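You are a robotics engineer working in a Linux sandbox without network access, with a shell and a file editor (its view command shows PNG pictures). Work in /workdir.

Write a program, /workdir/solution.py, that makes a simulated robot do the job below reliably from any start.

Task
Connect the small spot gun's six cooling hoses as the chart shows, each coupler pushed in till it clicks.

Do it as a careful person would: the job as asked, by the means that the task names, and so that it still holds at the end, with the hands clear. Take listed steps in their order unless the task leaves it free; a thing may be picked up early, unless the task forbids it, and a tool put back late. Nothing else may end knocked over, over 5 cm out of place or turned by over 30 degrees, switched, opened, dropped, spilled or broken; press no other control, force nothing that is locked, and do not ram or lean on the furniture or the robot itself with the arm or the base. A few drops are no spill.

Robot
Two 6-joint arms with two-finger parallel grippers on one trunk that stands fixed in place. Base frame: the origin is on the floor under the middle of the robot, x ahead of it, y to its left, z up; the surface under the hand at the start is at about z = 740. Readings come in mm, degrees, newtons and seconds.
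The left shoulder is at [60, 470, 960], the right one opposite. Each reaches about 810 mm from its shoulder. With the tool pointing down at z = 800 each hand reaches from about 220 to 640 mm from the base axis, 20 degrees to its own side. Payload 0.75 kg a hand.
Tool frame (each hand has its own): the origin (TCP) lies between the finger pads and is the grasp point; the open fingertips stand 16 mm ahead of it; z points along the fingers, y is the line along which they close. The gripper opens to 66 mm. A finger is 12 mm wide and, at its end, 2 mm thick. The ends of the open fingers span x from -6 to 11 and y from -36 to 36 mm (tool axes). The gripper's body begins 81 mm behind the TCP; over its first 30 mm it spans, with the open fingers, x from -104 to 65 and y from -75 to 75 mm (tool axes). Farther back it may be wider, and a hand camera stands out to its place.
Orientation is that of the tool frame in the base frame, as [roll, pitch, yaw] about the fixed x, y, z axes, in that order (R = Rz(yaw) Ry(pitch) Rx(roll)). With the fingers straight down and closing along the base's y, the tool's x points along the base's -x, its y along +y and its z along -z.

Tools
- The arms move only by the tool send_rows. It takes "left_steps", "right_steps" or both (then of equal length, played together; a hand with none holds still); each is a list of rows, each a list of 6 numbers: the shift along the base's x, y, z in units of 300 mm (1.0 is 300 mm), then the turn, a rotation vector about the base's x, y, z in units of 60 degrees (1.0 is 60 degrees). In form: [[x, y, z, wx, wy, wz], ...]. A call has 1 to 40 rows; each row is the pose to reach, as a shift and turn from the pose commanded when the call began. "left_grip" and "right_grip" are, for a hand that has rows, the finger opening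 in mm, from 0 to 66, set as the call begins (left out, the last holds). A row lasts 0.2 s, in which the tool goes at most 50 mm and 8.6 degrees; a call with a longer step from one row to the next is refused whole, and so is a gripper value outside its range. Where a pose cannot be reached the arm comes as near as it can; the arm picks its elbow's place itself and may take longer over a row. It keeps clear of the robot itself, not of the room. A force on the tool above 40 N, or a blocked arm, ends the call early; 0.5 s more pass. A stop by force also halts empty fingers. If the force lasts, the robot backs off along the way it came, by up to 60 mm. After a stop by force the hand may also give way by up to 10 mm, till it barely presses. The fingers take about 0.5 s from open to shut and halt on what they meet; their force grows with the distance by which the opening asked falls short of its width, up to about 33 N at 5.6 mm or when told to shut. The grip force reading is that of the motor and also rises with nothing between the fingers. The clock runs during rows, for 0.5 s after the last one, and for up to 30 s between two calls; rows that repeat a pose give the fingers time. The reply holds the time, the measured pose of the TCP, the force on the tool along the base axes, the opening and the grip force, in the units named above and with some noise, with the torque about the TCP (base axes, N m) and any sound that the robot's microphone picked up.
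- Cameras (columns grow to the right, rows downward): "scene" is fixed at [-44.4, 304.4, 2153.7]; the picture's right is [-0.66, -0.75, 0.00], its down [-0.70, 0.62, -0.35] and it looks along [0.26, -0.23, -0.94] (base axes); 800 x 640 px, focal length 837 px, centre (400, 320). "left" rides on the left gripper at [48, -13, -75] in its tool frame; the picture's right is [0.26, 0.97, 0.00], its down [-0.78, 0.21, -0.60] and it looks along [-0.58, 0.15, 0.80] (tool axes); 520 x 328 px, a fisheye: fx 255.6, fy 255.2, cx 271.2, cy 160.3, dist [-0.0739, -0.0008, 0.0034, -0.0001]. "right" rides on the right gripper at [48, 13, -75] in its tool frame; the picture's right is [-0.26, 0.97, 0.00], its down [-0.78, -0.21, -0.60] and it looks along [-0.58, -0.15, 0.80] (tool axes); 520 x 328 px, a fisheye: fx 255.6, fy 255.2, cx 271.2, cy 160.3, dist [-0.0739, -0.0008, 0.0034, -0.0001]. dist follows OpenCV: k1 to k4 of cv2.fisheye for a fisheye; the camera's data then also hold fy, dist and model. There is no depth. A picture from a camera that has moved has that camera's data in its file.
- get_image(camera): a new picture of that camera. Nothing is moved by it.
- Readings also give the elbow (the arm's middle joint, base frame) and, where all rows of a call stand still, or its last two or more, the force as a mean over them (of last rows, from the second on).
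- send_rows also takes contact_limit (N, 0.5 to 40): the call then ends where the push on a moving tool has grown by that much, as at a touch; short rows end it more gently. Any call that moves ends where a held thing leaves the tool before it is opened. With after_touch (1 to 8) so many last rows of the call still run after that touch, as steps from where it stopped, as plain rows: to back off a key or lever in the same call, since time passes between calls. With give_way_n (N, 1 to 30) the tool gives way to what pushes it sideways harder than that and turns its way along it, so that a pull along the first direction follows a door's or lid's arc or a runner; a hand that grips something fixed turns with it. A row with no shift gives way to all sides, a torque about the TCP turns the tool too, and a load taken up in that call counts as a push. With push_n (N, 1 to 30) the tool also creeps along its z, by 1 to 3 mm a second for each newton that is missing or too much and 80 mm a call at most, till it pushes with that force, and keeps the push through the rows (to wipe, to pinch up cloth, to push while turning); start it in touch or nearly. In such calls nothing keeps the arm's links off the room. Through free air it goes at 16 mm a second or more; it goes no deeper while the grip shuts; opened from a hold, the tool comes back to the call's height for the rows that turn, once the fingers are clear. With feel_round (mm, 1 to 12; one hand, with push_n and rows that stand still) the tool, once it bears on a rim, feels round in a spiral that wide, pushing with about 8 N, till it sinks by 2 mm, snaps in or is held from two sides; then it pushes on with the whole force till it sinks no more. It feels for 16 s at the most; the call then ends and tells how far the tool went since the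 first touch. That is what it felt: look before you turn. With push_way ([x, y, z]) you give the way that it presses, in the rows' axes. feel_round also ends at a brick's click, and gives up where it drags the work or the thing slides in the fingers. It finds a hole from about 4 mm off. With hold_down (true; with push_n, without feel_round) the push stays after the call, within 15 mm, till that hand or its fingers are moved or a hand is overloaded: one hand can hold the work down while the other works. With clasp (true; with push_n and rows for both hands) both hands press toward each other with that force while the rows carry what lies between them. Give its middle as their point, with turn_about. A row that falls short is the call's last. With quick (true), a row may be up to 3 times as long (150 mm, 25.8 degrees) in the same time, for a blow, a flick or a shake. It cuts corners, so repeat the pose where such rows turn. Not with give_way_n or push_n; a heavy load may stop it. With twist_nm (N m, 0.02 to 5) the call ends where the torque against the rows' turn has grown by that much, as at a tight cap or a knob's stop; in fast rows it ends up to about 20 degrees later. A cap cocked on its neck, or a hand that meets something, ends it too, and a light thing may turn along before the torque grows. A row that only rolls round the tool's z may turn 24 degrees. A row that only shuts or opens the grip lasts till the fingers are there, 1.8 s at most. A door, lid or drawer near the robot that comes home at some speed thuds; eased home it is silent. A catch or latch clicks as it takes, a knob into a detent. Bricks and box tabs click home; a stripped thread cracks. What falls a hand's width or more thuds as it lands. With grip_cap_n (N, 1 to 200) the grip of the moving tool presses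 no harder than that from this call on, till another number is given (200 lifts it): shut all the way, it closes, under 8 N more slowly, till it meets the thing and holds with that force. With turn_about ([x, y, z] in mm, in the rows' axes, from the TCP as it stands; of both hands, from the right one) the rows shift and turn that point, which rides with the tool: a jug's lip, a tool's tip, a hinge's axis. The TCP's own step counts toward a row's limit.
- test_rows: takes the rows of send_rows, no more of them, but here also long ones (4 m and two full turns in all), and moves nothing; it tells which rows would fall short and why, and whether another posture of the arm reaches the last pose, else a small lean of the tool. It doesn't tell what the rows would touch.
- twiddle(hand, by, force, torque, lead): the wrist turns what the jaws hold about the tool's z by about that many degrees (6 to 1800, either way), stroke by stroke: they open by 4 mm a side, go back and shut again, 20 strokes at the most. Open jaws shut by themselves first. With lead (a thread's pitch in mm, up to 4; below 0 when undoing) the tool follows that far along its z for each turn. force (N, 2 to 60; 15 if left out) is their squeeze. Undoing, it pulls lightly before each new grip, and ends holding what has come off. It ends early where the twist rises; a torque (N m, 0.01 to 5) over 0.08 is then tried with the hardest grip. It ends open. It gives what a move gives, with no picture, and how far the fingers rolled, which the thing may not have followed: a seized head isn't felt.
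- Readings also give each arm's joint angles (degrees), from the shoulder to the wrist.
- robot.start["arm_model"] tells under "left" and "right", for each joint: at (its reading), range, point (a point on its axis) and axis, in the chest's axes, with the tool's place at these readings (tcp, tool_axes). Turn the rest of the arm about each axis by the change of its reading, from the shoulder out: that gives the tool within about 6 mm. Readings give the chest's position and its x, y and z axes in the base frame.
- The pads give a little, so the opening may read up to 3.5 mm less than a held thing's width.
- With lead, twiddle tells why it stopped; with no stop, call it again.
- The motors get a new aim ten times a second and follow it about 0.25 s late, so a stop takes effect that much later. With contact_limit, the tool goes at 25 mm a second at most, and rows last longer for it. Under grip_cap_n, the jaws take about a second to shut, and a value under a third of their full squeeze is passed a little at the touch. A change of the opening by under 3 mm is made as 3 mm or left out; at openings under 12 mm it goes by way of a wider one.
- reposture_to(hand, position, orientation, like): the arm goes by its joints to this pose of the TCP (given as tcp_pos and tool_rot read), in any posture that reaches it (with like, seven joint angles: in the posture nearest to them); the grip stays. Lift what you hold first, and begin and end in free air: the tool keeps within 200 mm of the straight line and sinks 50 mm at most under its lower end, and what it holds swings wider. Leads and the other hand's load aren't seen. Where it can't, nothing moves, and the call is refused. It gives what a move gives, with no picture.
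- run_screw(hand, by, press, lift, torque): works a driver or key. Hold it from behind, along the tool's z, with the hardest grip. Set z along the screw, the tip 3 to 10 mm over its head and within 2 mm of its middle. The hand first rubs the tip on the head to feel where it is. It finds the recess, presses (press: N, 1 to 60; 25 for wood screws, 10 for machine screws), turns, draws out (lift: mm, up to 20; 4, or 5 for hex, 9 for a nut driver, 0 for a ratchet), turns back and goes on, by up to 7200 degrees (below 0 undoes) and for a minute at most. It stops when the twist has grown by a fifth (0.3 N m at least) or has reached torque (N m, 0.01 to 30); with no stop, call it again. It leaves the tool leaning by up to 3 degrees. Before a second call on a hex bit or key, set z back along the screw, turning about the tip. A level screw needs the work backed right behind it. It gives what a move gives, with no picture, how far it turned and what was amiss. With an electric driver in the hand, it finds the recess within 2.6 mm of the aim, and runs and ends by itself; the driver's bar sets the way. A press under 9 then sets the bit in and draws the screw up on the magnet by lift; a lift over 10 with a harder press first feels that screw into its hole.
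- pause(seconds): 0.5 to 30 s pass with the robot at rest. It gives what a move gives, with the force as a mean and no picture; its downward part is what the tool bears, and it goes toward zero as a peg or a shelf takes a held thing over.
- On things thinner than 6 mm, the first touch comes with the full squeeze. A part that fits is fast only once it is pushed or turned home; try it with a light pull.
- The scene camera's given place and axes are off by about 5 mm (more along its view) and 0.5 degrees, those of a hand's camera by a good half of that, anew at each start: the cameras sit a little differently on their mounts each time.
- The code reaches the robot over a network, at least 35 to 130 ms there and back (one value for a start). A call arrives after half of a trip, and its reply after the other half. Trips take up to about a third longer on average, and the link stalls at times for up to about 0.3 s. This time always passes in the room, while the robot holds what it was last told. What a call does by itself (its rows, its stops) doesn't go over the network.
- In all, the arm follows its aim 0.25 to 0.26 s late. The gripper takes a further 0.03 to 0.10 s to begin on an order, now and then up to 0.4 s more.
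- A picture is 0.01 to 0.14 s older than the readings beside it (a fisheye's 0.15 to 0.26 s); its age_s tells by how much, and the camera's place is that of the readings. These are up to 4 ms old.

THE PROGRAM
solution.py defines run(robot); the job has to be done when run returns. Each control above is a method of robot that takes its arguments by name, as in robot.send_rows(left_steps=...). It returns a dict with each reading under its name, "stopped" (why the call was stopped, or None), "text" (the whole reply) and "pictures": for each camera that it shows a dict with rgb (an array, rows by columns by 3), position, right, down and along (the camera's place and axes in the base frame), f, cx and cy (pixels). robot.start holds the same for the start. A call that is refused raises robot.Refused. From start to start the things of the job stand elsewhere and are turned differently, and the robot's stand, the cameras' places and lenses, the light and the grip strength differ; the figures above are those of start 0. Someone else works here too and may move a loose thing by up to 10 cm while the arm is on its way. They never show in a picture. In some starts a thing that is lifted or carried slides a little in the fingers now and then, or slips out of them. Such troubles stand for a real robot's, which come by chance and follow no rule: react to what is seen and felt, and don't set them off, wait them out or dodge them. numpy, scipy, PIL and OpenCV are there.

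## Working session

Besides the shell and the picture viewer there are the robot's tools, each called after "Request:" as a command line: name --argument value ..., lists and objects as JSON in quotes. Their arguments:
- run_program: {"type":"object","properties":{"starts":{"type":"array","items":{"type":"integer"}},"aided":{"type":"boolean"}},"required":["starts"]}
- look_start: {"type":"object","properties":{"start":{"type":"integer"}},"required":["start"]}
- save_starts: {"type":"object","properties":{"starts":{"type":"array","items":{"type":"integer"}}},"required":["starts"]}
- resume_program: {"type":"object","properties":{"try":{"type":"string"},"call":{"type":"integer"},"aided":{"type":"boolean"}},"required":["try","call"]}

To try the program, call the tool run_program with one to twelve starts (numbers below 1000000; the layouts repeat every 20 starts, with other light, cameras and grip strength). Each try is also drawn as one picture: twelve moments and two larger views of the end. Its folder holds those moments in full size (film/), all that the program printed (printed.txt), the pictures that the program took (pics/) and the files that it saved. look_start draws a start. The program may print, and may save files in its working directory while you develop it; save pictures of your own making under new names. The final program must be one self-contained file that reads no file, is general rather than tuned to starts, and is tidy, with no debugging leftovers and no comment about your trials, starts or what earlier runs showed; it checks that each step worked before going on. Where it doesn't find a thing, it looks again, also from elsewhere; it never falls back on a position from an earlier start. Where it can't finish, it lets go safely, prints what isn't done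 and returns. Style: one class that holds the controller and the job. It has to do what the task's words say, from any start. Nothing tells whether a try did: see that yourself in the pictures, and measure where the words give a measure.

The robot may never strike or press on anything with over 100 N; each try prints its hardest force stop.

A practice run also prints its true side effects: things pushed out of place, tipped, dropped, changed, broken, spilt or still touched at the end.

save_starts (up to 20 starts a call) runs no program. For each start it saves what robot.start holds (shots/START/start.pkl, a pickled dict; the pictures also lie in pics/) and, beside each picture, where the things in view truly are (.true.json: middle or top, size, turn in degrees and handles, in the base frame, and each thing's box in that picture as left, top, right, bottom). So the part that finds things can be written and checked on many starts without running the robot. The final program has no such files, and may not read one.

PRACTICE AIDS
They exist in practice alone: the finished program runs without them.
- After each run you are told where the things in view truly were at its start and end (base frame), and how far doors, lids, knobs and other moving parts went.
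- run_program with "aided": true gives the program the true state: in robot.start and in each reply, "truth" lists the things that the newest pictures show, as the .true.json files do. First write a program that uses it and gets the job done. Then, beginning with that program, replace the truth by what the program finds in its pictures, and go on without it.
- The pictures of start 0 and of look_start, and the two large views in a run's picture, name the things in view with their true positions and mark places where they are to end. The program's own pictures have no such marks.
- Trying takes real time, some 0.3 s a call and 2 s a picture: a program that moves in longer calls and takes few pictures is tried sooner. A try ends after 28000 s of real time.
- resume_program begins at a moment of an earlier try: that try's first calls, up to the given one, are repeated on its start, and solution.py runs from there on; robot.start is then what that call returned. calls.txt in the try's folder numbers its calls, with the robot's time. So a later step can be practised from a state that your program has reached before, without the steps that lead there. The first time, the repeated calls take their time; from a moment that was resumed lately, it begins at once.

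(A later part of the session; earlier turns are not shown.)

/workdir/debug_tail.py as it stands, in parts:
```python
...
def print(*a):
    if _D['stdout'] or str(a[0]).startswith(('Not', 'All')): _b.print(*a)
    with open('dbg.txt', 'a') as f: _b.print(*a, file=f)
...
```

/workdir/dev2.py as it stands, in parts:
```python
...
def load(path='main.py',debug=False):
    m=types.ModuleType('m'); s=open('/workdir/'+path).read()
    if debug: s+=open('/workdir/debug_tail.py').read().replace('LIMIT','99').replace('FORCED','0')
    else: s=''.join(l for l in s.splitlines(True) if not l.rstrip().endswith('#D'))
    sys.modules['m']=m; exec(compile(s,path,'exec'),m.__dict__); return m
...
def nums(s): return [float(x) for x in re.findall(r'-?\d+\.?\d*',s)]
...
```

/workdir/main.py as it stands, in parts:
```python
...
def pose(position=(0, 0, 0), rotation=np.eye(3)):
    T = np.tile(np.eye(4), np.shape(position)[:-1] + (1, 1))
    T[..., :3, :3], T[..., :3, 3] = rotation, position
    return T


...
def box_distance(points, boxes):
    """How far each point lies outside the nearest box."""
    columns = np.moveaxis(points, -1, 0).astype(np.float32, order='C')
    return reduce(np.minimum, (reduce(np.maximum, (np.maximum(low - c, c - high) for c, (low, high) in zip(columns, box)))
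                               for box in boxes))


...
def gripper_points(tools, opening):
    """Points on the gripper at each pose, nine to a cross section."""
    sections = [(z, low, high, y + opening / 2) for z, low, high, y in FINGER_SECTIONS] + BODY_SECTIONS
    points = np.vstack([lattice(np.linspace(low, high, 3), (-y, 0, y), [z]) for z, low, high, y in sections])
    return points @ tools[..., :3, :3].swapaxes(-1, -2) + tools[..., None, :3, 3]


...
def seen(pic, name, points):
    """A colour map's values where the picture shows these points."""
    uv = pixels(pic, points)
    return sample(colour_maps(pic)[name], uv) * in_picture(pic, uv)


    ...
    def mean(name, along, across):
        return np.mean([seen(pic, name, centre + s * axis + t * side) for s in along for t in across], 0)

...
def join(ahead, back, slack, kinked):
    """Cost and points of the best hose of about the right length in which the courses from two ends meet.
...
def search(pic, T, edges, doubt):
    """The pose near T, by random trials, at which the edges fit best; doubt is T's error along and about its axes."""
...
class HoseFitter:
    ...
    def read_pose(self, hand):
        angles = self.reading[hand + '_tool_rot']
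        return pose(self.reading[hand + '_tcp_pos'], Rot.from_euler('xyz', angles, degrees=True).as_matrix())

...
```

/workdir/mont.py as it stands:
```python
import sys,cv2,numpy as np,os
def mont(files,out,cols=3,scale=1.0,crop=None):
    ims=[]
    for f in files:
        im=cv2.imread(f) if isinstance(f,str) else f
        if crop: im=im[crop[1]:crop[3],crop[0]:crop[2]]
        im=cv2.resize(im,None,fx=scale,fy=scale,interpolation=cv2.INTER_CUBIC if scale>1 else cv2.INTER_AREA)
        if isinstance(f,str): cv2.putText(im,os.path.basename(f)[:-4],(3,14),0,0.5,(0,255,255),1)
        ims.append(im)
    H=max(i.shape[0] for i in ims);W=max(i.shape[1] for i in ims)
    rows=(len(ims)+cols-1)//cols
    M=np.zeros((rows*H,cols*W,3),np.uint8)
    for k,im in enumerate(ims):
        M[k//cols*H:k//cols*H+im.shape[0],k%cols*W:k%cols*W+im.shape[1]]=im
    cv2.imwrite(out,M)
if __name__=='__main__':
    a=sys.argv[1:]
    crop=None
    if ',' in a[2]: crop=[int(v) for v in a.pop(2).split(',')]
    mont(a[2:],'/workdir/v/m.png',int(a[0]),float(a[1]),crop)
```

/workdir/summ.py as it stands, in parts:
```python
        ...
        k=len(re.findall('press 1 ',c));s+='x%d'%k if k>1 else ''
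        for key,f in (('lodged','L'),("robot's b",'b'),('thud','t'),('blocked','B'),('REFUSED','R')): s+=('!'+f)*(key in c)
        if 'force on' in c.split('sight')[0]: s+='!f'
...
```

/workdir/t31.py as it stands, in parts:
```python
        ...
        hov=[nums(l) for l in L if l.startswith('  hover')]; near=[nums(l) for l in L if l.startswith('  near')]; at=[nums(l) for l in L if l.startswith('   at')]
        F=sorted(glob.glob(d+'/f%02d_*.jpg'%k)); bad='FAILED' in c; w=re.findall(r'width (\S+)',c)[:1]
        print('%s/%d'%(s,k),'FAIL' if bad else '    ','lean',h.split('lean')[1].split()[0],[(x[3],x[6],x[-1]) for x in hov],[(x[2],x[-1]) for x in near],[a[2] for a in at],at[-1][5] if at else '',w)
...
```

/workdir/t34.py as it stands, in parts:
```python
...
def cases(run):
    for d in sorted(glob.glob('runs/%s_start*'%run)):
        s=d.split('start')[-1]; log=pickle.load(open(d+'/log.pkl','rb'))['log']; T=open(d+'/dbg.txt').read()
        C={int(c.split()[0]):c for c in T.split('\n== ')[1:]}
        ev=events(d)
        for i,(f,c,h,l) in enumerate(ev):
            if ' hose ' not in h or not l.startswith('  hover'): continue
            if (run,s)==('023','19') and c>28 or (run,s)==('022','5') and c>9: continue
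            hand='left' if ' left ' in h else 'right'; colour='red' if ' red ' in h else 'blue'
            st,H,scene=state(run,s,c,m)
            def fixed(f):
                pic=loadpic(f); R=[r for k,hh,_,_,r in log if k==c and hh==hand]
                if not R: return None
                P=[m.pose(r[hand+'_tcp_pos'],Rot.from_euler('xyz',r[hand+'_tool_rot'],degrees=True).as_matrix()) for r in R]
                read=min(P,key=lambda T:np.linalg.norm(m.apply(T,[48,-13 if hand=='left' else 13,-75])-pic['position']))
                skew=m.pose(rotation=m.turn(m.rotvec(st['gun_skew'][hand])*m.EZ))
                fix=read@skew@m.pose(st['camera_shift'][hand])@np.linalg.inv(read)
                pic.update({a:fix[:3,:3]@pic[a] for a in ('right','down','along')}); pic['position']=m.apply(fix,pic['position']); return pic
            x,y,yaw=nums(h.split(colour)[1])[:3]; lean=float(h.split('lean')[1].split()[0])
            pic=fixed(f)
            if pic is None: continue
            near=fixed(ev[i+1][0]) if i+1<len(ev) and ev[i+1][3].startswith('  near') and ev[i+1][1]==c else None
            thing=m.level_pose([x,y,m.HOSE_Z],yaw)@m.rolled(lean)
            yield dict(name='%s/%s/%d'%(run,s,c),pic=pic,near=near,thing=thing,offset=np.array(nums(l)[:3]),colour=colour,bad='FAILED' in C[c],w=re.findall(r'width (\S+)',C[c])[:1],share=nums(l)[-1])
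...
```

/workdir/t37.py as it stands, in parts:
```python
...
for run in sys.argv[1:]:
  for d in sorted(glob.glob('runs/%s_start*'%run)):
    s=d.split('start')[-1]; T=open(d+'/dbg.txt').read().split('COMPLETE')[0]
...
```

View /workdir/v/m.png

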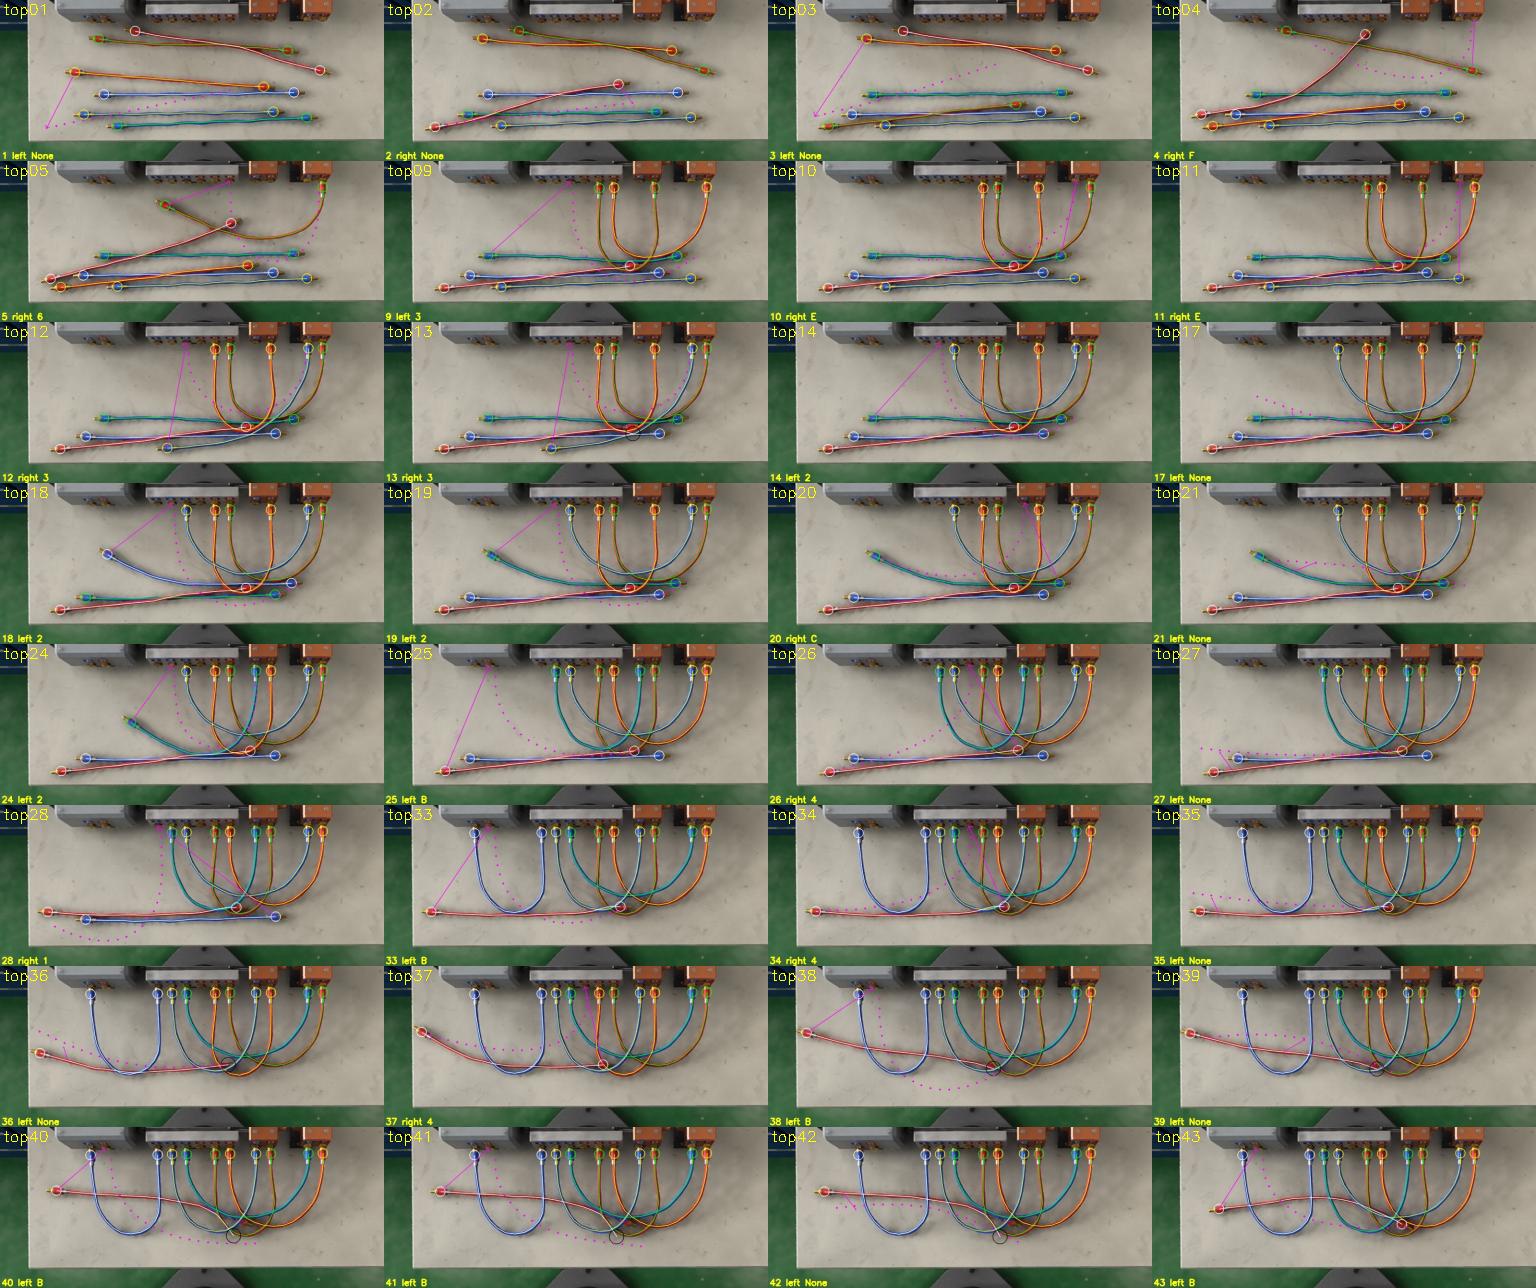

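```bash
cd /workdir && head -12 runs/025_start51/dbg.txt | cut -c1-160; for c in 9 14 16 18 19 22 24 29 33 38 40 46; do awk "/^== $c /,/^  blue/" runs/025_start51/dbg.txt | cut -c1-150 | grep -v '^  blue\|   tip\|press'; done
```

```text
gun [540.5  33.5 802. ] 0.5 0.55386764
left fingers [ 3.7 -2.  -7.4] 0.6
left socket [ 2.6 -8.3 -1.7] [ 3.8 -0.5 -1.9] 90.0
right fingers [-1.3 -2.6 -1.3] 0.91
right socket [-10.8  10.4  -0.8] [ 2.2  2.1 -1.9] 97.0
  blue [-60, -42, -42, -42] [[((313, 236), 0.86), ((320, -258), 0.78), 5], [((304, -346), 0.81), ((284, 148), 0.8), 5], [((364, 183), 0.81), ((370, -312), 0.79)
  red [-59, -40, -38, -37] [[((422, 258), 0.91), ((385, -234), 0.86), 6], [((478, -296), 0.85), ((510, 196), 0.83), 6], [((427, -380), 0.93), ((530, 102), 0.75)
    option 260 clear [ 385. -234.] 46 right red (385,-234) yaw -93 end tilt 20 lean -35 flip -> ~ (284,-374) yaw -96
    option 260 clear [422. 258.] 14 left red (422,258) yaw 86 end tilt 20 lean 0 -> ~ (278,331) yaw 95
    option 260 clear [510. 196.] 59 left red (510,196) yaw 83 end tilt 20 lean -24 -> ~ (278,316) yaw 99
    option 260 clear [ 478. -296.] 73 right red (478,-296) yaw -97 end tilt 20 lean 12 flip -> ~ (284,-404) yaw -100
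== 1 t=38 real=40 274 left red (422,258) yaw 86 end tilt 20 lean 0 -> ~ (278,331) yaw 95
== 9 t=458 real=727 195 left blue (364,183) yaw 90 end tilt 28 lean 0 -> 3 -24
  hover: reg [-2.6 12.5 -4.3] 0.81 fit [-2.7 12.3 -6.3] [-0.  -2.1 -2.7] clear 0.84
  near: fit [-4.9 10.7 -6.1] [ 0.  -1.8 -3.3] 0.82
   at [-0.4 -0.2 -7.3] [9.7, -12.9, -6.5]
   at [-1.1 -0.5 -5. ] [1.7, -1.9, 4.9]
   at [-0.8 -0.4 -4.3] [-3.6, 2.7, 11.7]
   at [-0.7 -0.8 -4.2] [-7.0, 7.3, 17.0]
  FAILED
== 14 t=631 real=951 199 left blue (360,182) yaw 92 end tilt 28 lean 0 -> 2 -24
  hover: reg [-2.8 14.6 -5.2] 0.85 fit [-2.5 12.5 -6.2] [-0.  -1.9 -5. ] clear 0.84
  near: fit [-3.4 11.8 -5.6] [-0.  -2.1 -5.3] 0.81
   at [-1.1  0.8 -8.7] [1.5, -3.2, 5.0]
   at [-0.4 -0.1 -4.3] [-5.4, 5.1, 7.4]
   at [-0.4 -0.2 -4.2] [-8.5, 8.5, 14.1]
   at [-0.4 -0.3 -4.1] [-6.0, 5.4, 19.7]
  FAILED
== 16 t=680 real=1010 227 left blue (361,182) yaw 90 end tilt 28 lean 10 -> 2 -24
  hover: reg [-3.1 17.2 -5.4] 0.86 fit [-4.7 14.5 -6.9] [ 0.  -2.9 -2.4] clear 0.89
  near: fit [-6.7 13.7 -6.8] [ 0.  -3.1 -3. ] 0.81
   at [-1.2  0.3 -8.1] [10.0, -12.5, -7.9]
   at [-0.7  0.7 -4.8] [4.0, -6.1, 7.0]
   at [-0.6  0.3 -4.8] [-10.4, 12.9, 11.9]
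   at [-0.5 -0.2 -4.8] [-10.6, 8.1, 17.4]
  FAILED
== 18 t=742 real=1080 206 left blue (424,174) yaw 60 end tilt 28 lean -10 -> 2 -24
  hover: reg [ 5.  11.4 -9.1] 0.64 fit [ 0.4  3.7 -3.8] [-0.  -2.4 -5.1] clear 0.77
  near: fit [-1.   2.8 -3.7] [-0.  -2.5 -5.5] 0.78
   at [ 0.5  0.3 -6.8] [-0.2, -0.9, 5.9]
   at [ 0.8  0.4 -5.2] [-5.9, 4.2, 10.2]
   at [ 0.6 -0.2 -5.1] [-7.9, -5.4, 19.7]
  FAILED
== 19 t=763 real=1102 237 left blue (423,174) yaw 60 end tilt 20 lean 0 -> 2 -24
  hover: reg [ 0.  12.1 -6.4] 0.84 fit [-1.   9.2 -6.2] [-0.  -4.5 -2.7] clear 0.86
  near: fit [-1.7  8.3 -5.6] [ 0.  -5.5 -4.2] 0.78
   at [ 0.9  0.4 -6.1] [2.3, -2.4, 5.6]
   at [ 0.7 -1.  -5.9] [-8.1, 5.5, 10.6]
   at [ 0.6 -1.3 -5.8] [-9.8, 3.1, 15.4]
   at [ 0.7 -1.6 -5.8] [-17.6, 10.2, 21.2]
  FAILED
== 22 t=849 real=1204 189 left blue (415,124) yaw 87 end tilt 28 lean -20 -> 2 -24
  hover: reg [-1.1 17.9 -9. ] 0.7 fit [-2.1  7.6 -3.6] [-0.  -0.8 -4.2] clear 0.82
  near: fit [-4.   5.2 -3. ] [ 0.  -0.5 -4.4] 0.72
   at [-0.1  0.9 -7. ] [9.8, -16.0, -6.7]
   at [-0.7 -0.5 -5.7] [-5.3, 7.4, 4.8]
   at [-0.1 -1.3 -5. ] [1.0, -9.1, 11.3]
   at [-0.1 -1.3 -5. ] [-7.3, 3.4, 14.5]
  FAILED
== 24 t=921 real=1308 -95 left blue (406,112) yaw 57 end tilt 28 lean 0 -> 2 -24
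  hover: reg [ 5.4 14.6 -6. ] 0.72 fit [-0.   7.2 -2.6] [-0.  -3.6 -3.1] clear 0.81
  near: fit [-1.7  6.8 -2.6] [ 0.  -3.5 -4.5] 0.69
   at [ 1.1  2.1 -7.1] [8.9, -16.5, -7.7]
   at [-1.1 -1.2 -4.4] [-3.6, 2.4, 3.2]
   at [-1.3 -1.7 -3.1] [-6.4, 9.9, 4.2]
   at [-1.2 -1.7 -3.1] [-8.3, 11.4, 8.2]
  width 15.5 32.5
  sight: slip [-2.3  3.4 -3.1] [-0.  -0.2 -0.5] 0.63 socket [-9.6 -8.5 -0.8] [-1.4 -1.  -3.5] 114 tip [-16.8   0.3   1. ]
  sight: slip [-2.   3.2 -3.1] [0.  0.8 0.4] 0.64 socket [-9.6 -4.9 -1.7] [ 0.1 -0.1  0.4] 108 tip [-12.7   0.5   1.8]
   !! 957.8 left ['stopped in row 2 (left hand): the force on the tool passed its limit at 40 N (the rea']
   !! 959.6 left ['stopped in row 2 (left hand): the force on the tool passed its limit at 40 N (the rea']
== 29 t=1092 real=1539 -100 left blue (304,306) yaw 58 end tilt 20 lean 0 -> A 0
  hover: reg [ 2.4 12.7 -7.6] 0.93 fit [ 0.1  9.3 -6.2] [ 0.  -3.1 -1.7] clear 0.8
  near: fit [-1.7  8.4 -6.7] [ 0.  -3.5 -2.5] 0.75
   at [ 0.2 -0.3 -7.1] [1.2, -3.1, 5.5]
   at [ 0.7 -0.4 -4.9] [-4.9, -3.2, 18.8]
  FAILED
== 33 t=1211 real=1686 219 left red (332,330) yaw 86 end tilt 20 lean 0 -> B 0
  hover: reg [-0.3 19.2 -7.4] 0.87 fit [-0.1 14.9 -7.5] [ 0.  -3.8 -0.5] clear 0.87
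  near: fit [-1.9 13.5 -7.5] [ 0.  -3.9 -1.1] 0.83
   at [-0.1 -0.5 -6.5] [1.3, -2.4, 5.1]
   at [-0.1 -0.1 -5.4] [-5.1, 0.9, 17.7]
   at [-0.1 -0.5 -5.2] [-10.0, 0.1, 27.5]
  FAILED
== 38 t=1348 real=1880 231 left red (436,354) yaw 74 end tilt 28 lean 0 -> B 0
  hover: reg [ 5.1 22.  -9.9] 0.69 fit [ 2.1 13.5 -4.4] [ 0.  -3.2 -0. ] clear 0.8
  near: fit [ 1.1 11.9 -4.7] [-0.  -2.8  0.1] 0.76
   at [-0.5 -0.6 -7.8] [2.2, -2.4, 4.0]
   at [-0.3 -0.4 -4.8] [1.5, -5.2, 8.6]
   at [-0.3 -1.  -4.4] [-15.1, 2.1, 18.8]
  FAILED
== 40 t=1403 real=1941 199 left red (445,306) yaw 86 end tilt 20 lean 0 -> B 0
  hover: reg [-1.4 18.1 -7.3] 0.84 fit [-1.3 14.5 -6.4] [-0.  -4.3 -0.1] clear 0.87
  near: fit [-2.1 12.6 -6.1] [ 0.  -4.8 -0.9] 0.82
   at [ 0.   0.1 -6.8] [3.0, -1.8, 4.5]
   at [ 0.2  0.4 -5.7] [-3.3, -0.7, 11.6]
   at [ 0.1 -0.2 -5.2] [-3.5, -4.7, 19.1]
  FAILED
== 46 t=1561 real=2093 217 left red (336,258) yaw 127 end tilt 20 lean 0 -> B 0
```

```bash
cd /workdir && grep -h 'fingers' runs/02[2-5]_start*/dbg.txt -H | sed 's/runs.//; s/.dbg.txt//' | awk '{print $NF, $0}' | sort -n | head -24 | cut -d' ' -f2-; python3 - <<'EOF'
import re,glob,numpy as np
R=[]
for f in glob.glob('/workdir/runs/02[2-5]_start*/dbg.txt'):
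    for l in open(f):
        if 'fingers' in l and l.startswith(('left','right')): R.append([float(x) for x in re.findall(r'-?\d+\.?\d*',l)]+[l[0]=='l'])
R=np.array(R); print(len(R)); 
for k in (1,0): 
    Q=R[(R[:,4]==k)&(R[:,3]>.7)]; print(k,len(Q),Q.mean(0).round(2),Q.std(0).round(2),Q.min(0),Q.max(0))
EOF
ls runs/025_start51/f00*; python3 mont.py 2 0.75 runs/025_start51/f00_00[1-4].jpg
```

```text
024_start27:left fingers [ 1.4 -6.3 -6.6] 0.58
025_start51:left fingers [ 3.7 -2.  -7.4] 0.6
024_start23:left fingers [2.3 2.4 4.2] 0.63
022_start10:right fingers [ 4.6 -4.9 -4.7] 0.65
023_start10:right fingers [ 4.6 -4.6 -3.8] 0.71
023_start18:right fingers [-0.2 -3.3  3.9] 0.75
024_start31:left fingers [ 4.8 -0.8 -6.3] 0.75
022_start8:right fingers [-3.3 -1.8 -2.8] 0.79
024_start29:right fingers [ 0.5  2.  -1.7] 0.8
025_start47:left fingers [-1.5  2.6 -1.5] 0.8
023_start19:right fingers [ 2.7 -1.2 -0.2] 0.81
022_start7:left fingers [ 3.1 -1.9 -2.1] 0.82
023_start19:left fingers [-2.2  1.7  0.7] 0.82
024_start22:right fingers [-1.   1.3  2.1] 0.82
025_start41:right fingers [-1.2 -0.3 -1.3] 0.82
025_start44:left fingers [ 2.5 -2.1 -5.1] 0.83
023_start17:right fingers [-6.1 -0.4  4.6] 0.84
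024_start24:left fingers [-3.8 -1.9  1.5] 0.84
025_start41:left fingers [ 2.8  1.4 -1.8] 0.84
025_start47:right fingers [-3.6 -1.4 -1.8] 0.84
023_start12:right fingers [ 2.   0.2 -2. ] 0.85
023_start15:left fingers [-1.  -1.5 -0.2] 0.85
023_start15:right fingers [ 1.4  0.6 -0.6] 0.85
022_start9:right fingers [ 1.3  0.2 -2. ] 0.86
95
1 44 [ 0.01 -0.67  0.29  0.91  1.  ] [2.46 1.84 3.35 0.06 0.  ] [-3.8  -4.9  -8.7   0.75  1.  ] [5.4 2.8 6.7 1.  1. ]
0 47 [ 0.3  -0.63 -1.39  0.91  0.  ] [2.46 2.22 2.8  0.07 0.  ] [-6.1  -5.3  -8.1   0.71  0.  ] [7.8 5.  4.8 1.  0. ]
runs/025_start51/f00_001.jpg
runs/025_start51/f00_002.jpg
runs/025_start51/f00_003.jpg
runs/025_start51/f00_004.jpg
```

View /workdir/v/m.png

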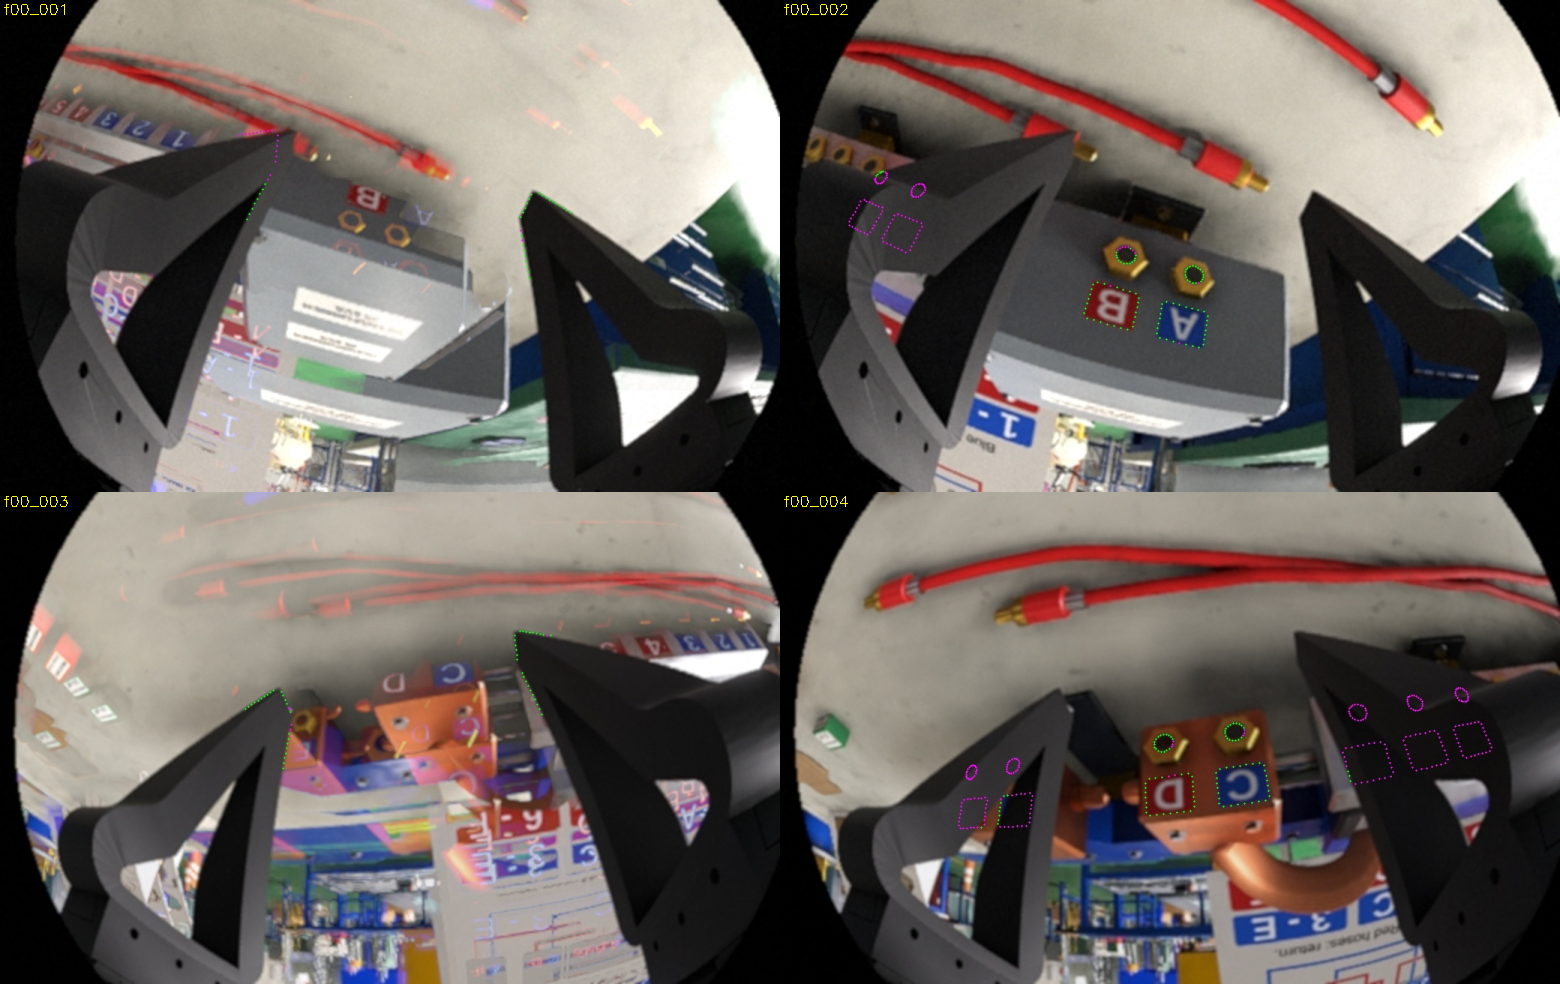

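```bash
cd /workdir && cat > t38.py <<'EOF'
# picks of couplers: how far they fell short; montage of the near pictures of the short ones
from dev2 import *
run=sys.argv[1]; tiles=[]
for d in sorted(glob.glob('runs/%s_start*'%run)):
    s=d.split('start')[-1]; T=open(d+'/dbg.txt').read(); per={'left':[],'right':[]}
    for c in T.split('\n== ')[1:]:
        h=c.split('\n')[0]; n=int(h.split()[0]); ats=[l for l in c.split('\n') if l.startswith('   at ')]
        if ' end ' not in h or 'near:' not in c or not ats: continue
        ats=[l for l in c.split('width')[0].split('\n') if l.startswith('   at ')]
        v=nums(ats[-1]); hand='left' if ' left ' in h else 'right'; per[hand].append(-v[2])
        if -v[2]>4 and s not in sys.argv[2:]:
            f=sorted(glob.glob(d+'/f%02d_*.jpg'%n))[1]; im=cv2.imread(f)[40:480,260:860]; im=cv2.resize(im,None,fx=.5,fy=.5,interpolation=cv2.INTER_AREA)
            near=nums([l for l in c.split('\n') if 'near:' in l][0])
            cv2.putText(im,'%s/%d %s %.1f F%.0f z%.0f p%.0f %s'%(s,n,hand[0],-v[2],v[5],near[2],near[4],re.search(r'tilt (\d+) lean (\S+)',h).expand(r'\1,\2')),(2,14),0,.5,(0,255,255),1,cv2.LINE_AA); tiles.append(im)
    print(s,{k:(np.median(v).round(1),len(v),int((np.array(v)>4).sum())) for k,v in per.items() if v})
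while len(tiles)%5: tiles.append(0*tiles[0])
cv2.imwrite('v/m.png',np.vstack([np.hstack(tiles[i:i+5]) for i in range(0,len(tiles),5)]))
EOF
python3 t38.py 025 51 | sed 's/np.float64//g'
```

```text
40 {'left': ((1.0), 8, 0), 'right': ((0.8), 10, 1)}
41 {'left': ((-0.1), 7, 0), 'right': ((0.7), 11, 1)}
42 {'left': ((0.1), 4, 0), 'right': ((0.6), 17, 4)}
44 {'left': ((1.1), 10, 2), 'right': ((0.5), 9, 2)}
45 {'left': ((0.4), 16, 3), 'right': ((0.4), 8, 0)}
46 {'left': ((0.1), 5, 0), 'right': ((0.4), 11, 0)}
47 {'left': ((0.2), 10, 3), 'right': ((0.6), 12, 2)}
48 {'left': ((0.6), 10, 1), 'right': ((1.0), 10, 0)}
49 {'left': ((0.1), 7, 1), 'right': ((1.3), 10, 0)}
50 {'left': ((1.4), 16, 2), 'right': ((1.0), 5, 2)}
51 {'left': ((5.1), 19, 17), 'right': ((0.8), 15, 3)}
57 {'left': ((0.8), 10, 1), 'right': ((0.4), 8, 0)}
```

View /workdir/v/m.png

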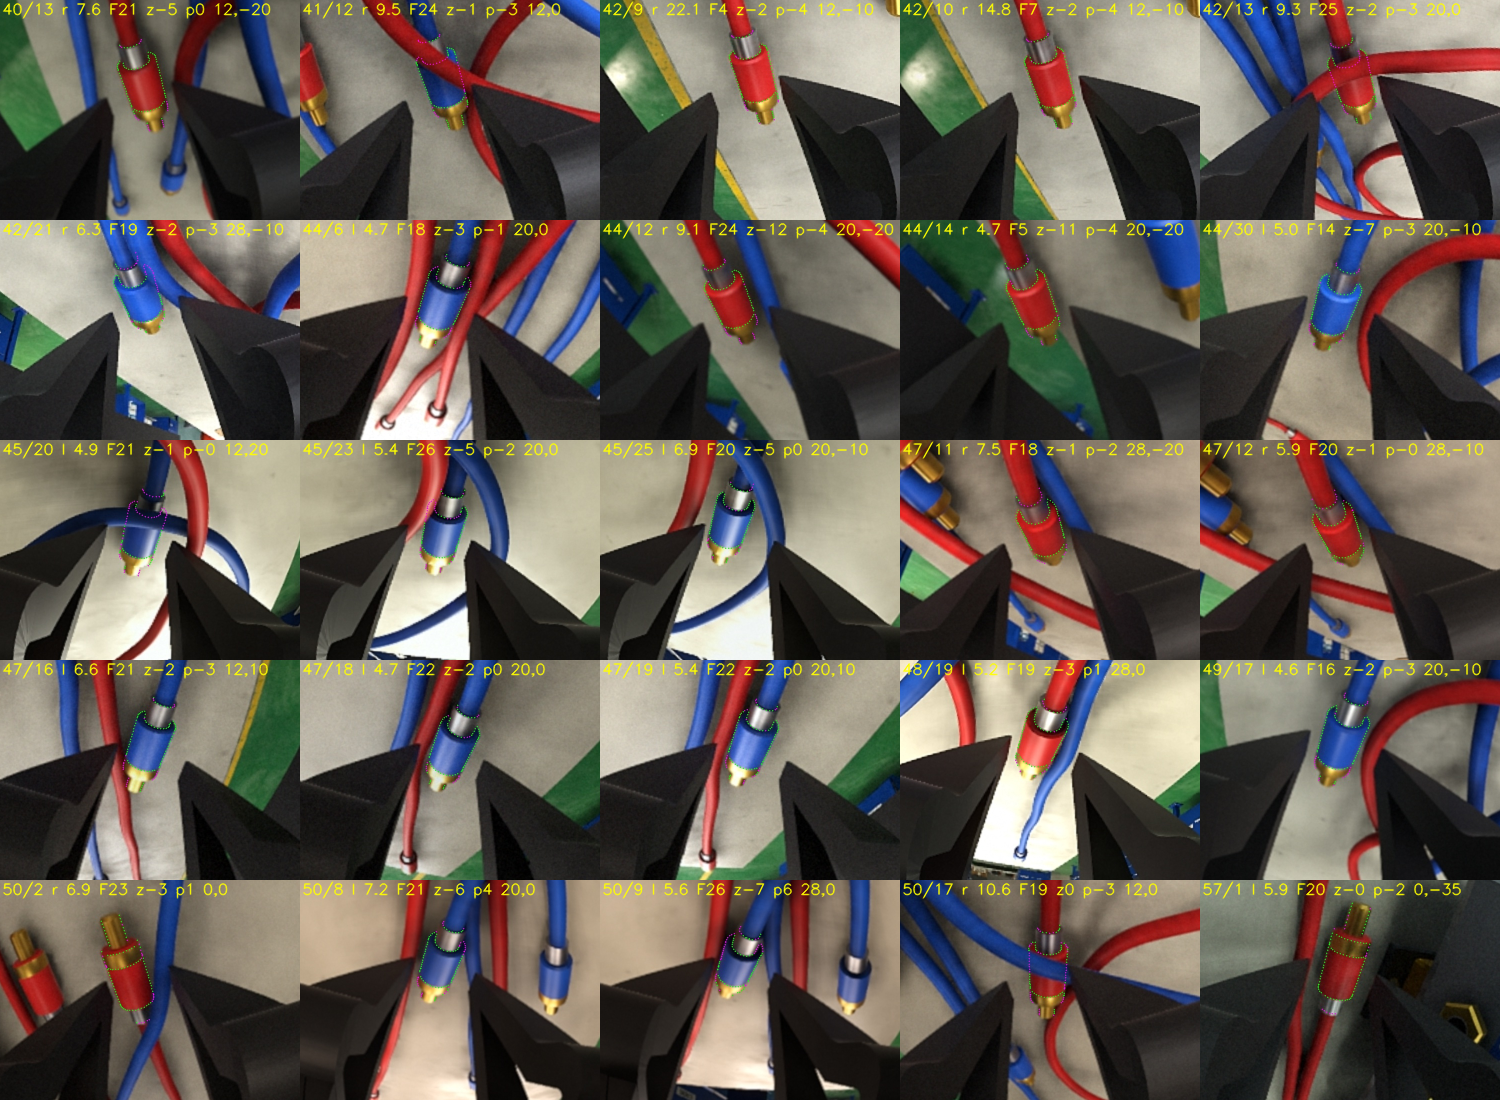

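```bash
cd /workdir && cat > t39.py <<'EOF'
# rows cut short by the robot's own body: the commanded pose and my deck model
from dev2 import *
m=load(); np.set_printoptions(precision=0,suppress=True,linewidth=200)
from scipy.spatial.transform import Rotation as Rot
for d in sorted(glob.glob('runs/02[3-5]_start*')):
    L=pickle.load(open(d+'/log.pkl','rb'))['log']; seen=set()
    for cyc,hand,cmd,side,r in L:
        if "robot's b" in r['text']:
            T=m.pose(r[hand+'_tcp_pos'],Rot.from_euler('xyz',r[hand+'_tool_rot'],degrees=True).as_matrix())
            P=m.gripper_points(T,r[hand+'_width']); D=m.box_distance(P,[m.DECK]); k=D.argmin()
            Pc=m.gripper_points(cmd,r[hand+'_width']); Dc=m.box_distance(Pc,[m.DECK])
            if (cyc) in seen: continue
            seen.add(cyc)
            print(d[5:],cyc,hand[0],'cmd',cmd[:3,3],'got',T[:3,3],'z',(100*T[:3,2]),'x',100*T[:3,0],'clear %.0f cmd %.0f'%(D.min(),Dc.min()),'sec',k//9,P[k],[l[l.find('row'):][:110] for l in r['text'].split('\n') if "robot's b" in l][0][-100:] if len(seen)==1 and '41' in d else '')
EOF
python3 t39.py | cut -c1-260; cat t32.py; ls runs/025_start44/film | head -20
```

```text
023_start14 14 l cmd [ 215. -107.  767.] got [ 218. -100.  772.] z [-23. -27. -94.] x [ 27.  91. -33.] clear 8 cmd 3 sec 6 [187. -94. 846.] 
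023_start14 16 l cmd [220. -84. 750.] got [226. -86. 757.] z [-17. -22. -96.] x [ 12.  96. -24.] clear 1 cmd -9 sec 8 [168. -42. 842.] 
024_start21 13 l cmd [ 215. -118.  773.] got [ 218. -109.  779.] z [-25. -29. -92.] x [ 26.  90. -35.] clear 9 cmd 4 sec 5 [ 188. -103.  837.] 
024_start29 14 r cmd [ 259. -330.  756.] got [ 253. -327.  768.] z [  2. -38. -93.] x [ -5.  92. -38.] clear -3 cmd 3 sec 8 [ 175. -287.  838.] 
025_start41 3 r cmd [ 220. -431.  772.] got [ 221. -429.  834.] z [  -0.   -2. -100.] x [25. 97. -2.] clear 18 cmd 1 sec 3 [ 197. -435.  854.] row 4 (row 4: the arm would meet the robot's body; short by 14.0 mm and 0.0 degrees)
025_start41 7 r cmd [ 215. -423.  768.] got [ 220. -414.  790.] z [-20. -23. -95.] x [ 22.  93. -28.] clear 9 cmd 5 sec 5 [ 188. -414.  847.] 
025_start41 8 r cmd [ 218. -416.  759.] got [ 219. -416.  765.] z [-20. -26. -94.] x [ 19.  93. -30.] clear 6 cmd 0 sec 8 [ 166. -362.  847.] 
025_start41 18 l cmd [ 195. -114.  754.] got [ 201. -108.  760.] z [-40. -39. -83.] x [ 17.  86. -48.] clear 0 cmd -7 sec 8 [169. -39. 841.] 
025_start42 9 r cmd [ 226. -453.  771.] got [ 232. -449.  784.] z [-18. -25. -95.] x [  1.  97. -26.] clear 23 cmd 17 sec 6 [ 202. -458.  859.] 
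025_start42 10 r cmd [ 230. -455.  768.] got [ 232. -452.  776.] z [-18. -27. -95.] x [  1.  96. -28.] clear 20 cmd 11 sec 8 [ 173. -411.  861.] 
025_start44 14 r cmd [ 200. -300.  743.] got [ 203. -297.  757.] z [-41. -33. -85.] x [  3.  93. -38.] clear 4 cmd -6 sec 1 [ 183. -301.  761.] 
025_start46 4 r cmd [ 222. -410.  771.] got [ 224. -410.  831.] z [  -0.   -2. -100.] x [  5. 100.  -2.] clear 23 cmd 8 sec 3 [ 202. -422.  851.] 
025_start47 1 l cmd [221. 384. 772.] got [223. 384. 798.] z [  -2.   -0. -100.] x [ -7. 100.  -0.] clear 11 cmd 5 sec 5 [190. 402. 846.] 
from dev2 import *
from numpy.linalg import inv
m=load()
for run in sys.argv[1:]:
  for d in sorted(glob.glob('runs/%s_start*'%run)):
    s=d.split('start')[-1]; out=[]
    for f in sorted(glob.glob(d+'/state*.pkl')):
        S=pickle.load(open(f,'rb')); st=S['state']
        if len(st['plugged'])==12: break
        for h in S['hoses']:
            P=m.apply(inv(st['gun']),h[1])
            if P[:,0].min()<-285 or P[:,1].max()>350: out.append('%s%s:%d,%d%s'%(f[-6:-4],h[0][0],P[:,0].min(),P[:,1].max(),'?'*int(h[2][1][1]==0)))
    print(run,s,' '.join(out[:8]))
00_0s.png
01_92s.png
02_174s.png
03_374s.png
04_558s.png
05_768s.png
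06_984s.png
07_1222s.png
08_1311s.png
09_1321s.png
10_1328s.png
11_1336s.png
```

View /workdir/runs/025_start44/film.png

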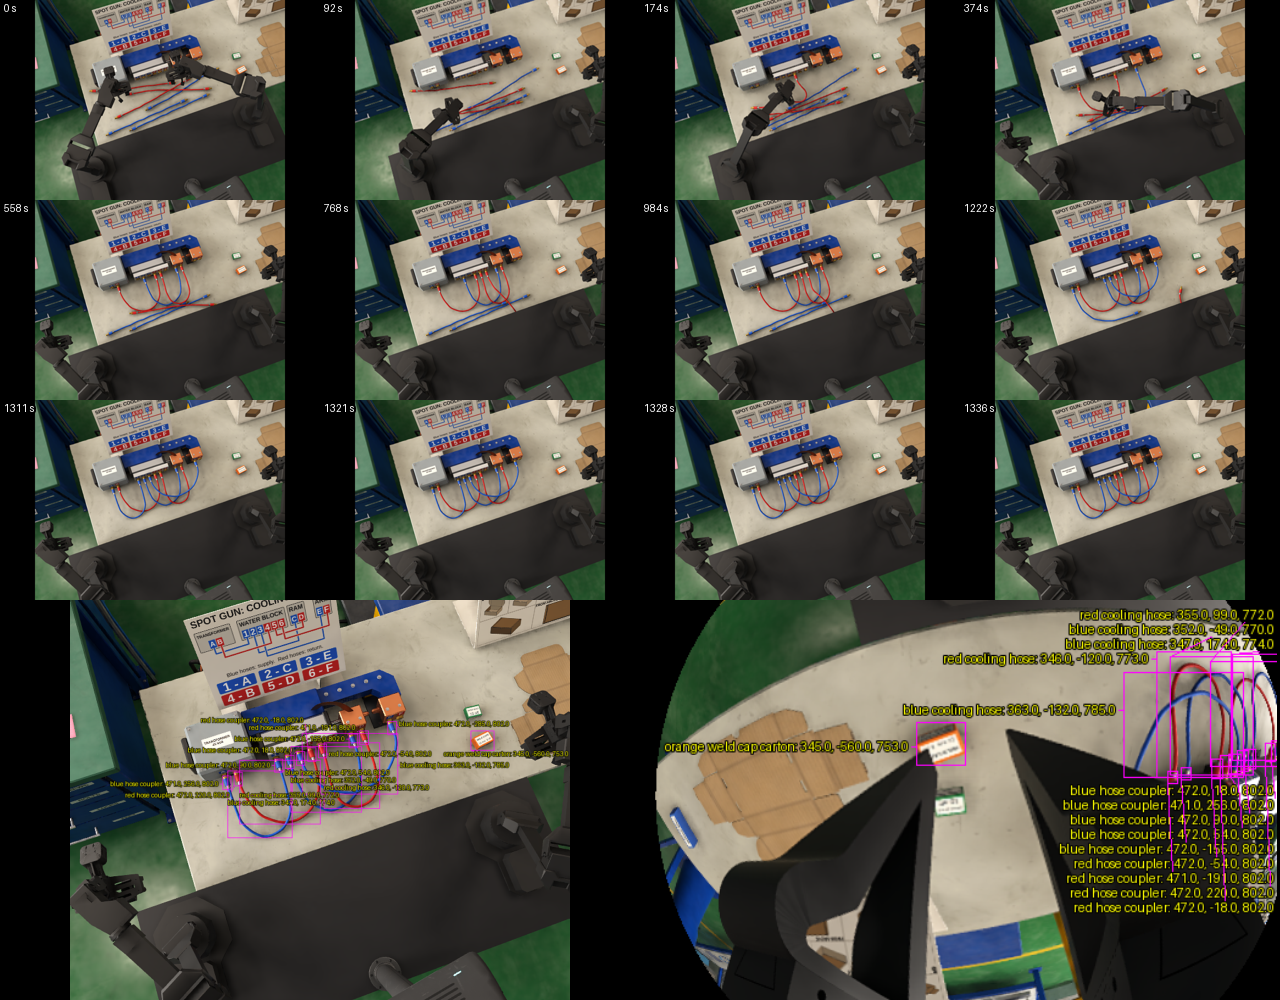

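```bash
cd /workdir && cat > t40.py <<'EOF'
# tool path and forces in given cycles
from dev2 import *
np.set_printoptions(precision=0,suppress=True,linewidth=200)
d='runs/%s_start%s'%tuple(sys.argv[1:3]); L=pickle.load(open(d+'/log.pkl','rb'))['log']
for c in map(int,sys.argv[3:]):
    rows=[x for x in L if x[0]==c]; k=[i for i,x in enumerate(rows) if x[4][x[1]+'_width']<20 and x[4][x[1]+'_finger_force']>5]
    print(c,' | '.join('%s%s F%s'%(np.array(r[h+'_tcp_pos']),'STOP'*bool(r['stopped']),np.array(r[h+'_ft_force'])) for _,h,cmd,_,r in [rows[i] for i in k]))
print([x[4]['text'] for x in L if x[0]==int(sys.argv[3]) and x[4]['stopped']][0][:700])
EOF
python3 t40.py 025 44 16 17 18 19 20 21 22 23 24 25; python3 t40.py 024 25 18 20 22 25 27 31 36 37 | head -8
```

```text
16 [288. -70. 782.] F[2. 4. 4.] | [322. -88. 897.]STOP F[ 8.  4. -1.] | [ 334. -141.  894.]STOP F[-2. -8. -8.] | [ 325. -141.  765.] F[2. 3. 6.] | [ 331. -141.  756.] F[-7. -6.  5.]
17 [ 296. -124.  788.] F[ -8. -11.   4.] | [ 323. -129.  889.]STOP F[10.  6. -2.] | [ 328. -142.  886.]STOP F[ 1. -4. -6.] | [ 321. -141.  767.] F[1. 2. 6.] | [ 325. -140.  756.] F[2. 4. 7.]
18 [ 295. -125.  789.] F[-3. -4.  3.] | [ 322. -129.  889.]STOP F[10.  6. -4.] | [ 342. -155.  900.] F[ 18.  14. -30.] | [ 333. -156.  774.] F[2. 2. 5.] | [ 340. -154.  756.] F[-10. -10.   6.]
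19 [ 295. -129.  792.] F[-0.  0.  4.] | [ 321. -132.  887.]STOP F[12.  7. -3.] | [ 369. -132.  913.] F[-13. -13.  -4.] | [ 376. -133.  770.] F[1. 2. 8.] | [ 381. -133.  762.] F[ 0. -2. 14.]
20 [ 297. -124.  796.] F[ -7. -12.   2.] | [ 322. -130.  890.]STOP F[12.  7. -4.] | [ 379. -112.  913.] F[-13. -13.  -3.] | [ 383. -110.  766.] F[1. 2. 5.] | [ 390. -113.  757.] F[1. 4. 4.]
21 [ 299. -123.  794.] F[ -8. -12.   2.] | [ 323. -127.  895.]STOP F[10.  6. -4.] | [ 356. -157.  909.] F[ 10.   7. -27.] | [ 349. -159.  771.] F[2. 3. 7.] | [ 355. -158.  757.] F[-6. -6.  7.]
22 [ 299. -126.  803.] F[-0. -1.  4.] | [ 328. -132.  898.]STOP F[10.  5. -3.] | [ 343. -149.  905.] F[  9.   1. -24.] | [ 329. -145.  776.] F[2. 4. 5.] | [ 339. -148.  756.] F[-10.  -9.   6.]
23 [ 300. -123.  800.] F[-4. -2.  3.] | [ 326. -131.  896.]STOP F[11.  5. -2.] | [376. -67. 912.] F[-12. -15.  -2.] | [380. -64. 770.] F[2. 4. 6.] | [382. -64. 760.] F[-1.  4.  9.]
24 [293. -92. 793.] F[-0. -0.  4.] | [ 321. -106.  896.]STOP F[ 9.  6. -2.] | [ 372. -157.  912.] F[ -3.  -2. -14.] | [ 375. -163.  772.] F[3. 3. 6.] | [ 380. -162.  759.] F[-9. -8.  9.]
25 [ 296. -107.  802.] F[3. 5. 3.] | [ 323. -117.  901.]STOP F[11.  5. -2.] | [ 329. -144.  894.]STOP F[ 1. -6. -8.] | [ 322. -145.  768.] F[-0. -0.  6.] | [ 326. -143.  757.] F[-6. -5.  6.]
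t: 653.0
left_tcp_pos: [200.2, 537.9, 1067.1]
left_tool_rot: [-178.6, 0.4, -177.2]
left_ft_force: [-3.1, -0.3, -2.3]
left_torque: [0.04, -0.09, -0.04]
left_width: 25.4
left_finger_force: 0.0
left_joint angles: [-27.7, -38.7, 0.0, 121.9, 1.4, 97.0, -24.7]
left_elbow: [-65.1, 405.1, 1230.9]
right_tcp_pos: [322.0, -88.3, 897.3]
right_tool_rot: [-176.6, 1.5, 174.0]
right_ft_force: [8.5, 3.5, -1.0]
right_torque: [-0.24, 0.03, 0.05]
right_width: 5.9
right_finger_force: 15.2
right_joint angles: [56.8, 27.0, 0.0, 83.2, -3.0, 72.1, 63.7]
right_elbow: [164.0, -311.9, 1199.9]
right joints allow a turn about the tool's z of: [110.0, -240.0]
chest position: [0.2, 0.1, 959.7]
chest axes: [[1.0, 0.0, -0.00
18 [252. 249. 767.] F[-5.  5.  4.] | [257. 247. 875.] F[  3.   0. -10.] | [310. 186. 840.] F[-5.  8.  1.] | [310. 183. 774.] F[ 3. -1.  5.] | [311. 182. 761.] F[-4.  6.  6.]
20 [242. 266. 759.] F[ 2. -1. 29.] | [241. 266. 862.] F[ 2. -0. -9.] | [344. 343. 836.] F[-0.  0.  4.] | [349. 346. 772.] F[ 2. -1.  6.] | [352. 348. 762.] F[-1.  1. 13.]
22 [344. 290. 789.] F[-6.  4.  3.] | [362. 297. 883.]STOP F[ 8.  1. -7.] | [425. 386. 835.] F[-7. -5.  0.] | [432. 391. 777.] F[  5. -13.   7.] | [432. 391. 765.] F[  4. -18.   9.]
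25 [305. 322. 774.] F[-6.  5.  4.] | [312. 321. 884.] F[ 12.  -5. -14.] | [381. 380. 835.] F[-9.  0.  2.] | [382. 383. 772.] F[ 3. -3.  5.] | [382. 382. 759.] F[-6.  0.  6.]
27 [301. 338. 770.] F[-0. -1.  3.] | [309. 341. 880.] F[ 10.  -6. -14.] | [379. 399. 837.] F[ -1. -10.   2.] | [380. 404. 779.] F[ 13. -16.   8.] | [380. 404. 766.] F[ 19. -19.   9.]
31 [372. 324. 797.] F[ 2. -1.  3.] | [384. 323. 875.]STOP F[ 4. -3. -5.] | [443. 331. 830.] F[-12.   2.   2.] | [448. 331. 778.] F[1. 2. 5.] | [446. 330. 763.] F[-7.  4.  5.]
36 [401. 337. 803.] F[-1. -1.  4.] | [412. 332. 874.]STOP F[-2. -2. -5.] | [413. 322. 833.] F[-11.   3.   1.] | [415. 320. 779.] F[ 2. -0.  5.] | [416. 320. 767.] F[4. 0. 5.]
37 [312. 355. 792.] F[-1.  0.  3.] | [316. 354. 899.] F[  1.  -1. -10.] | [361. 341. 835.] F[2. 0. 5.] | [362. 341. 774.] F[ 2. -0.  5.] | [364. 341. 764.] F[ 2. -2.  5.]
```

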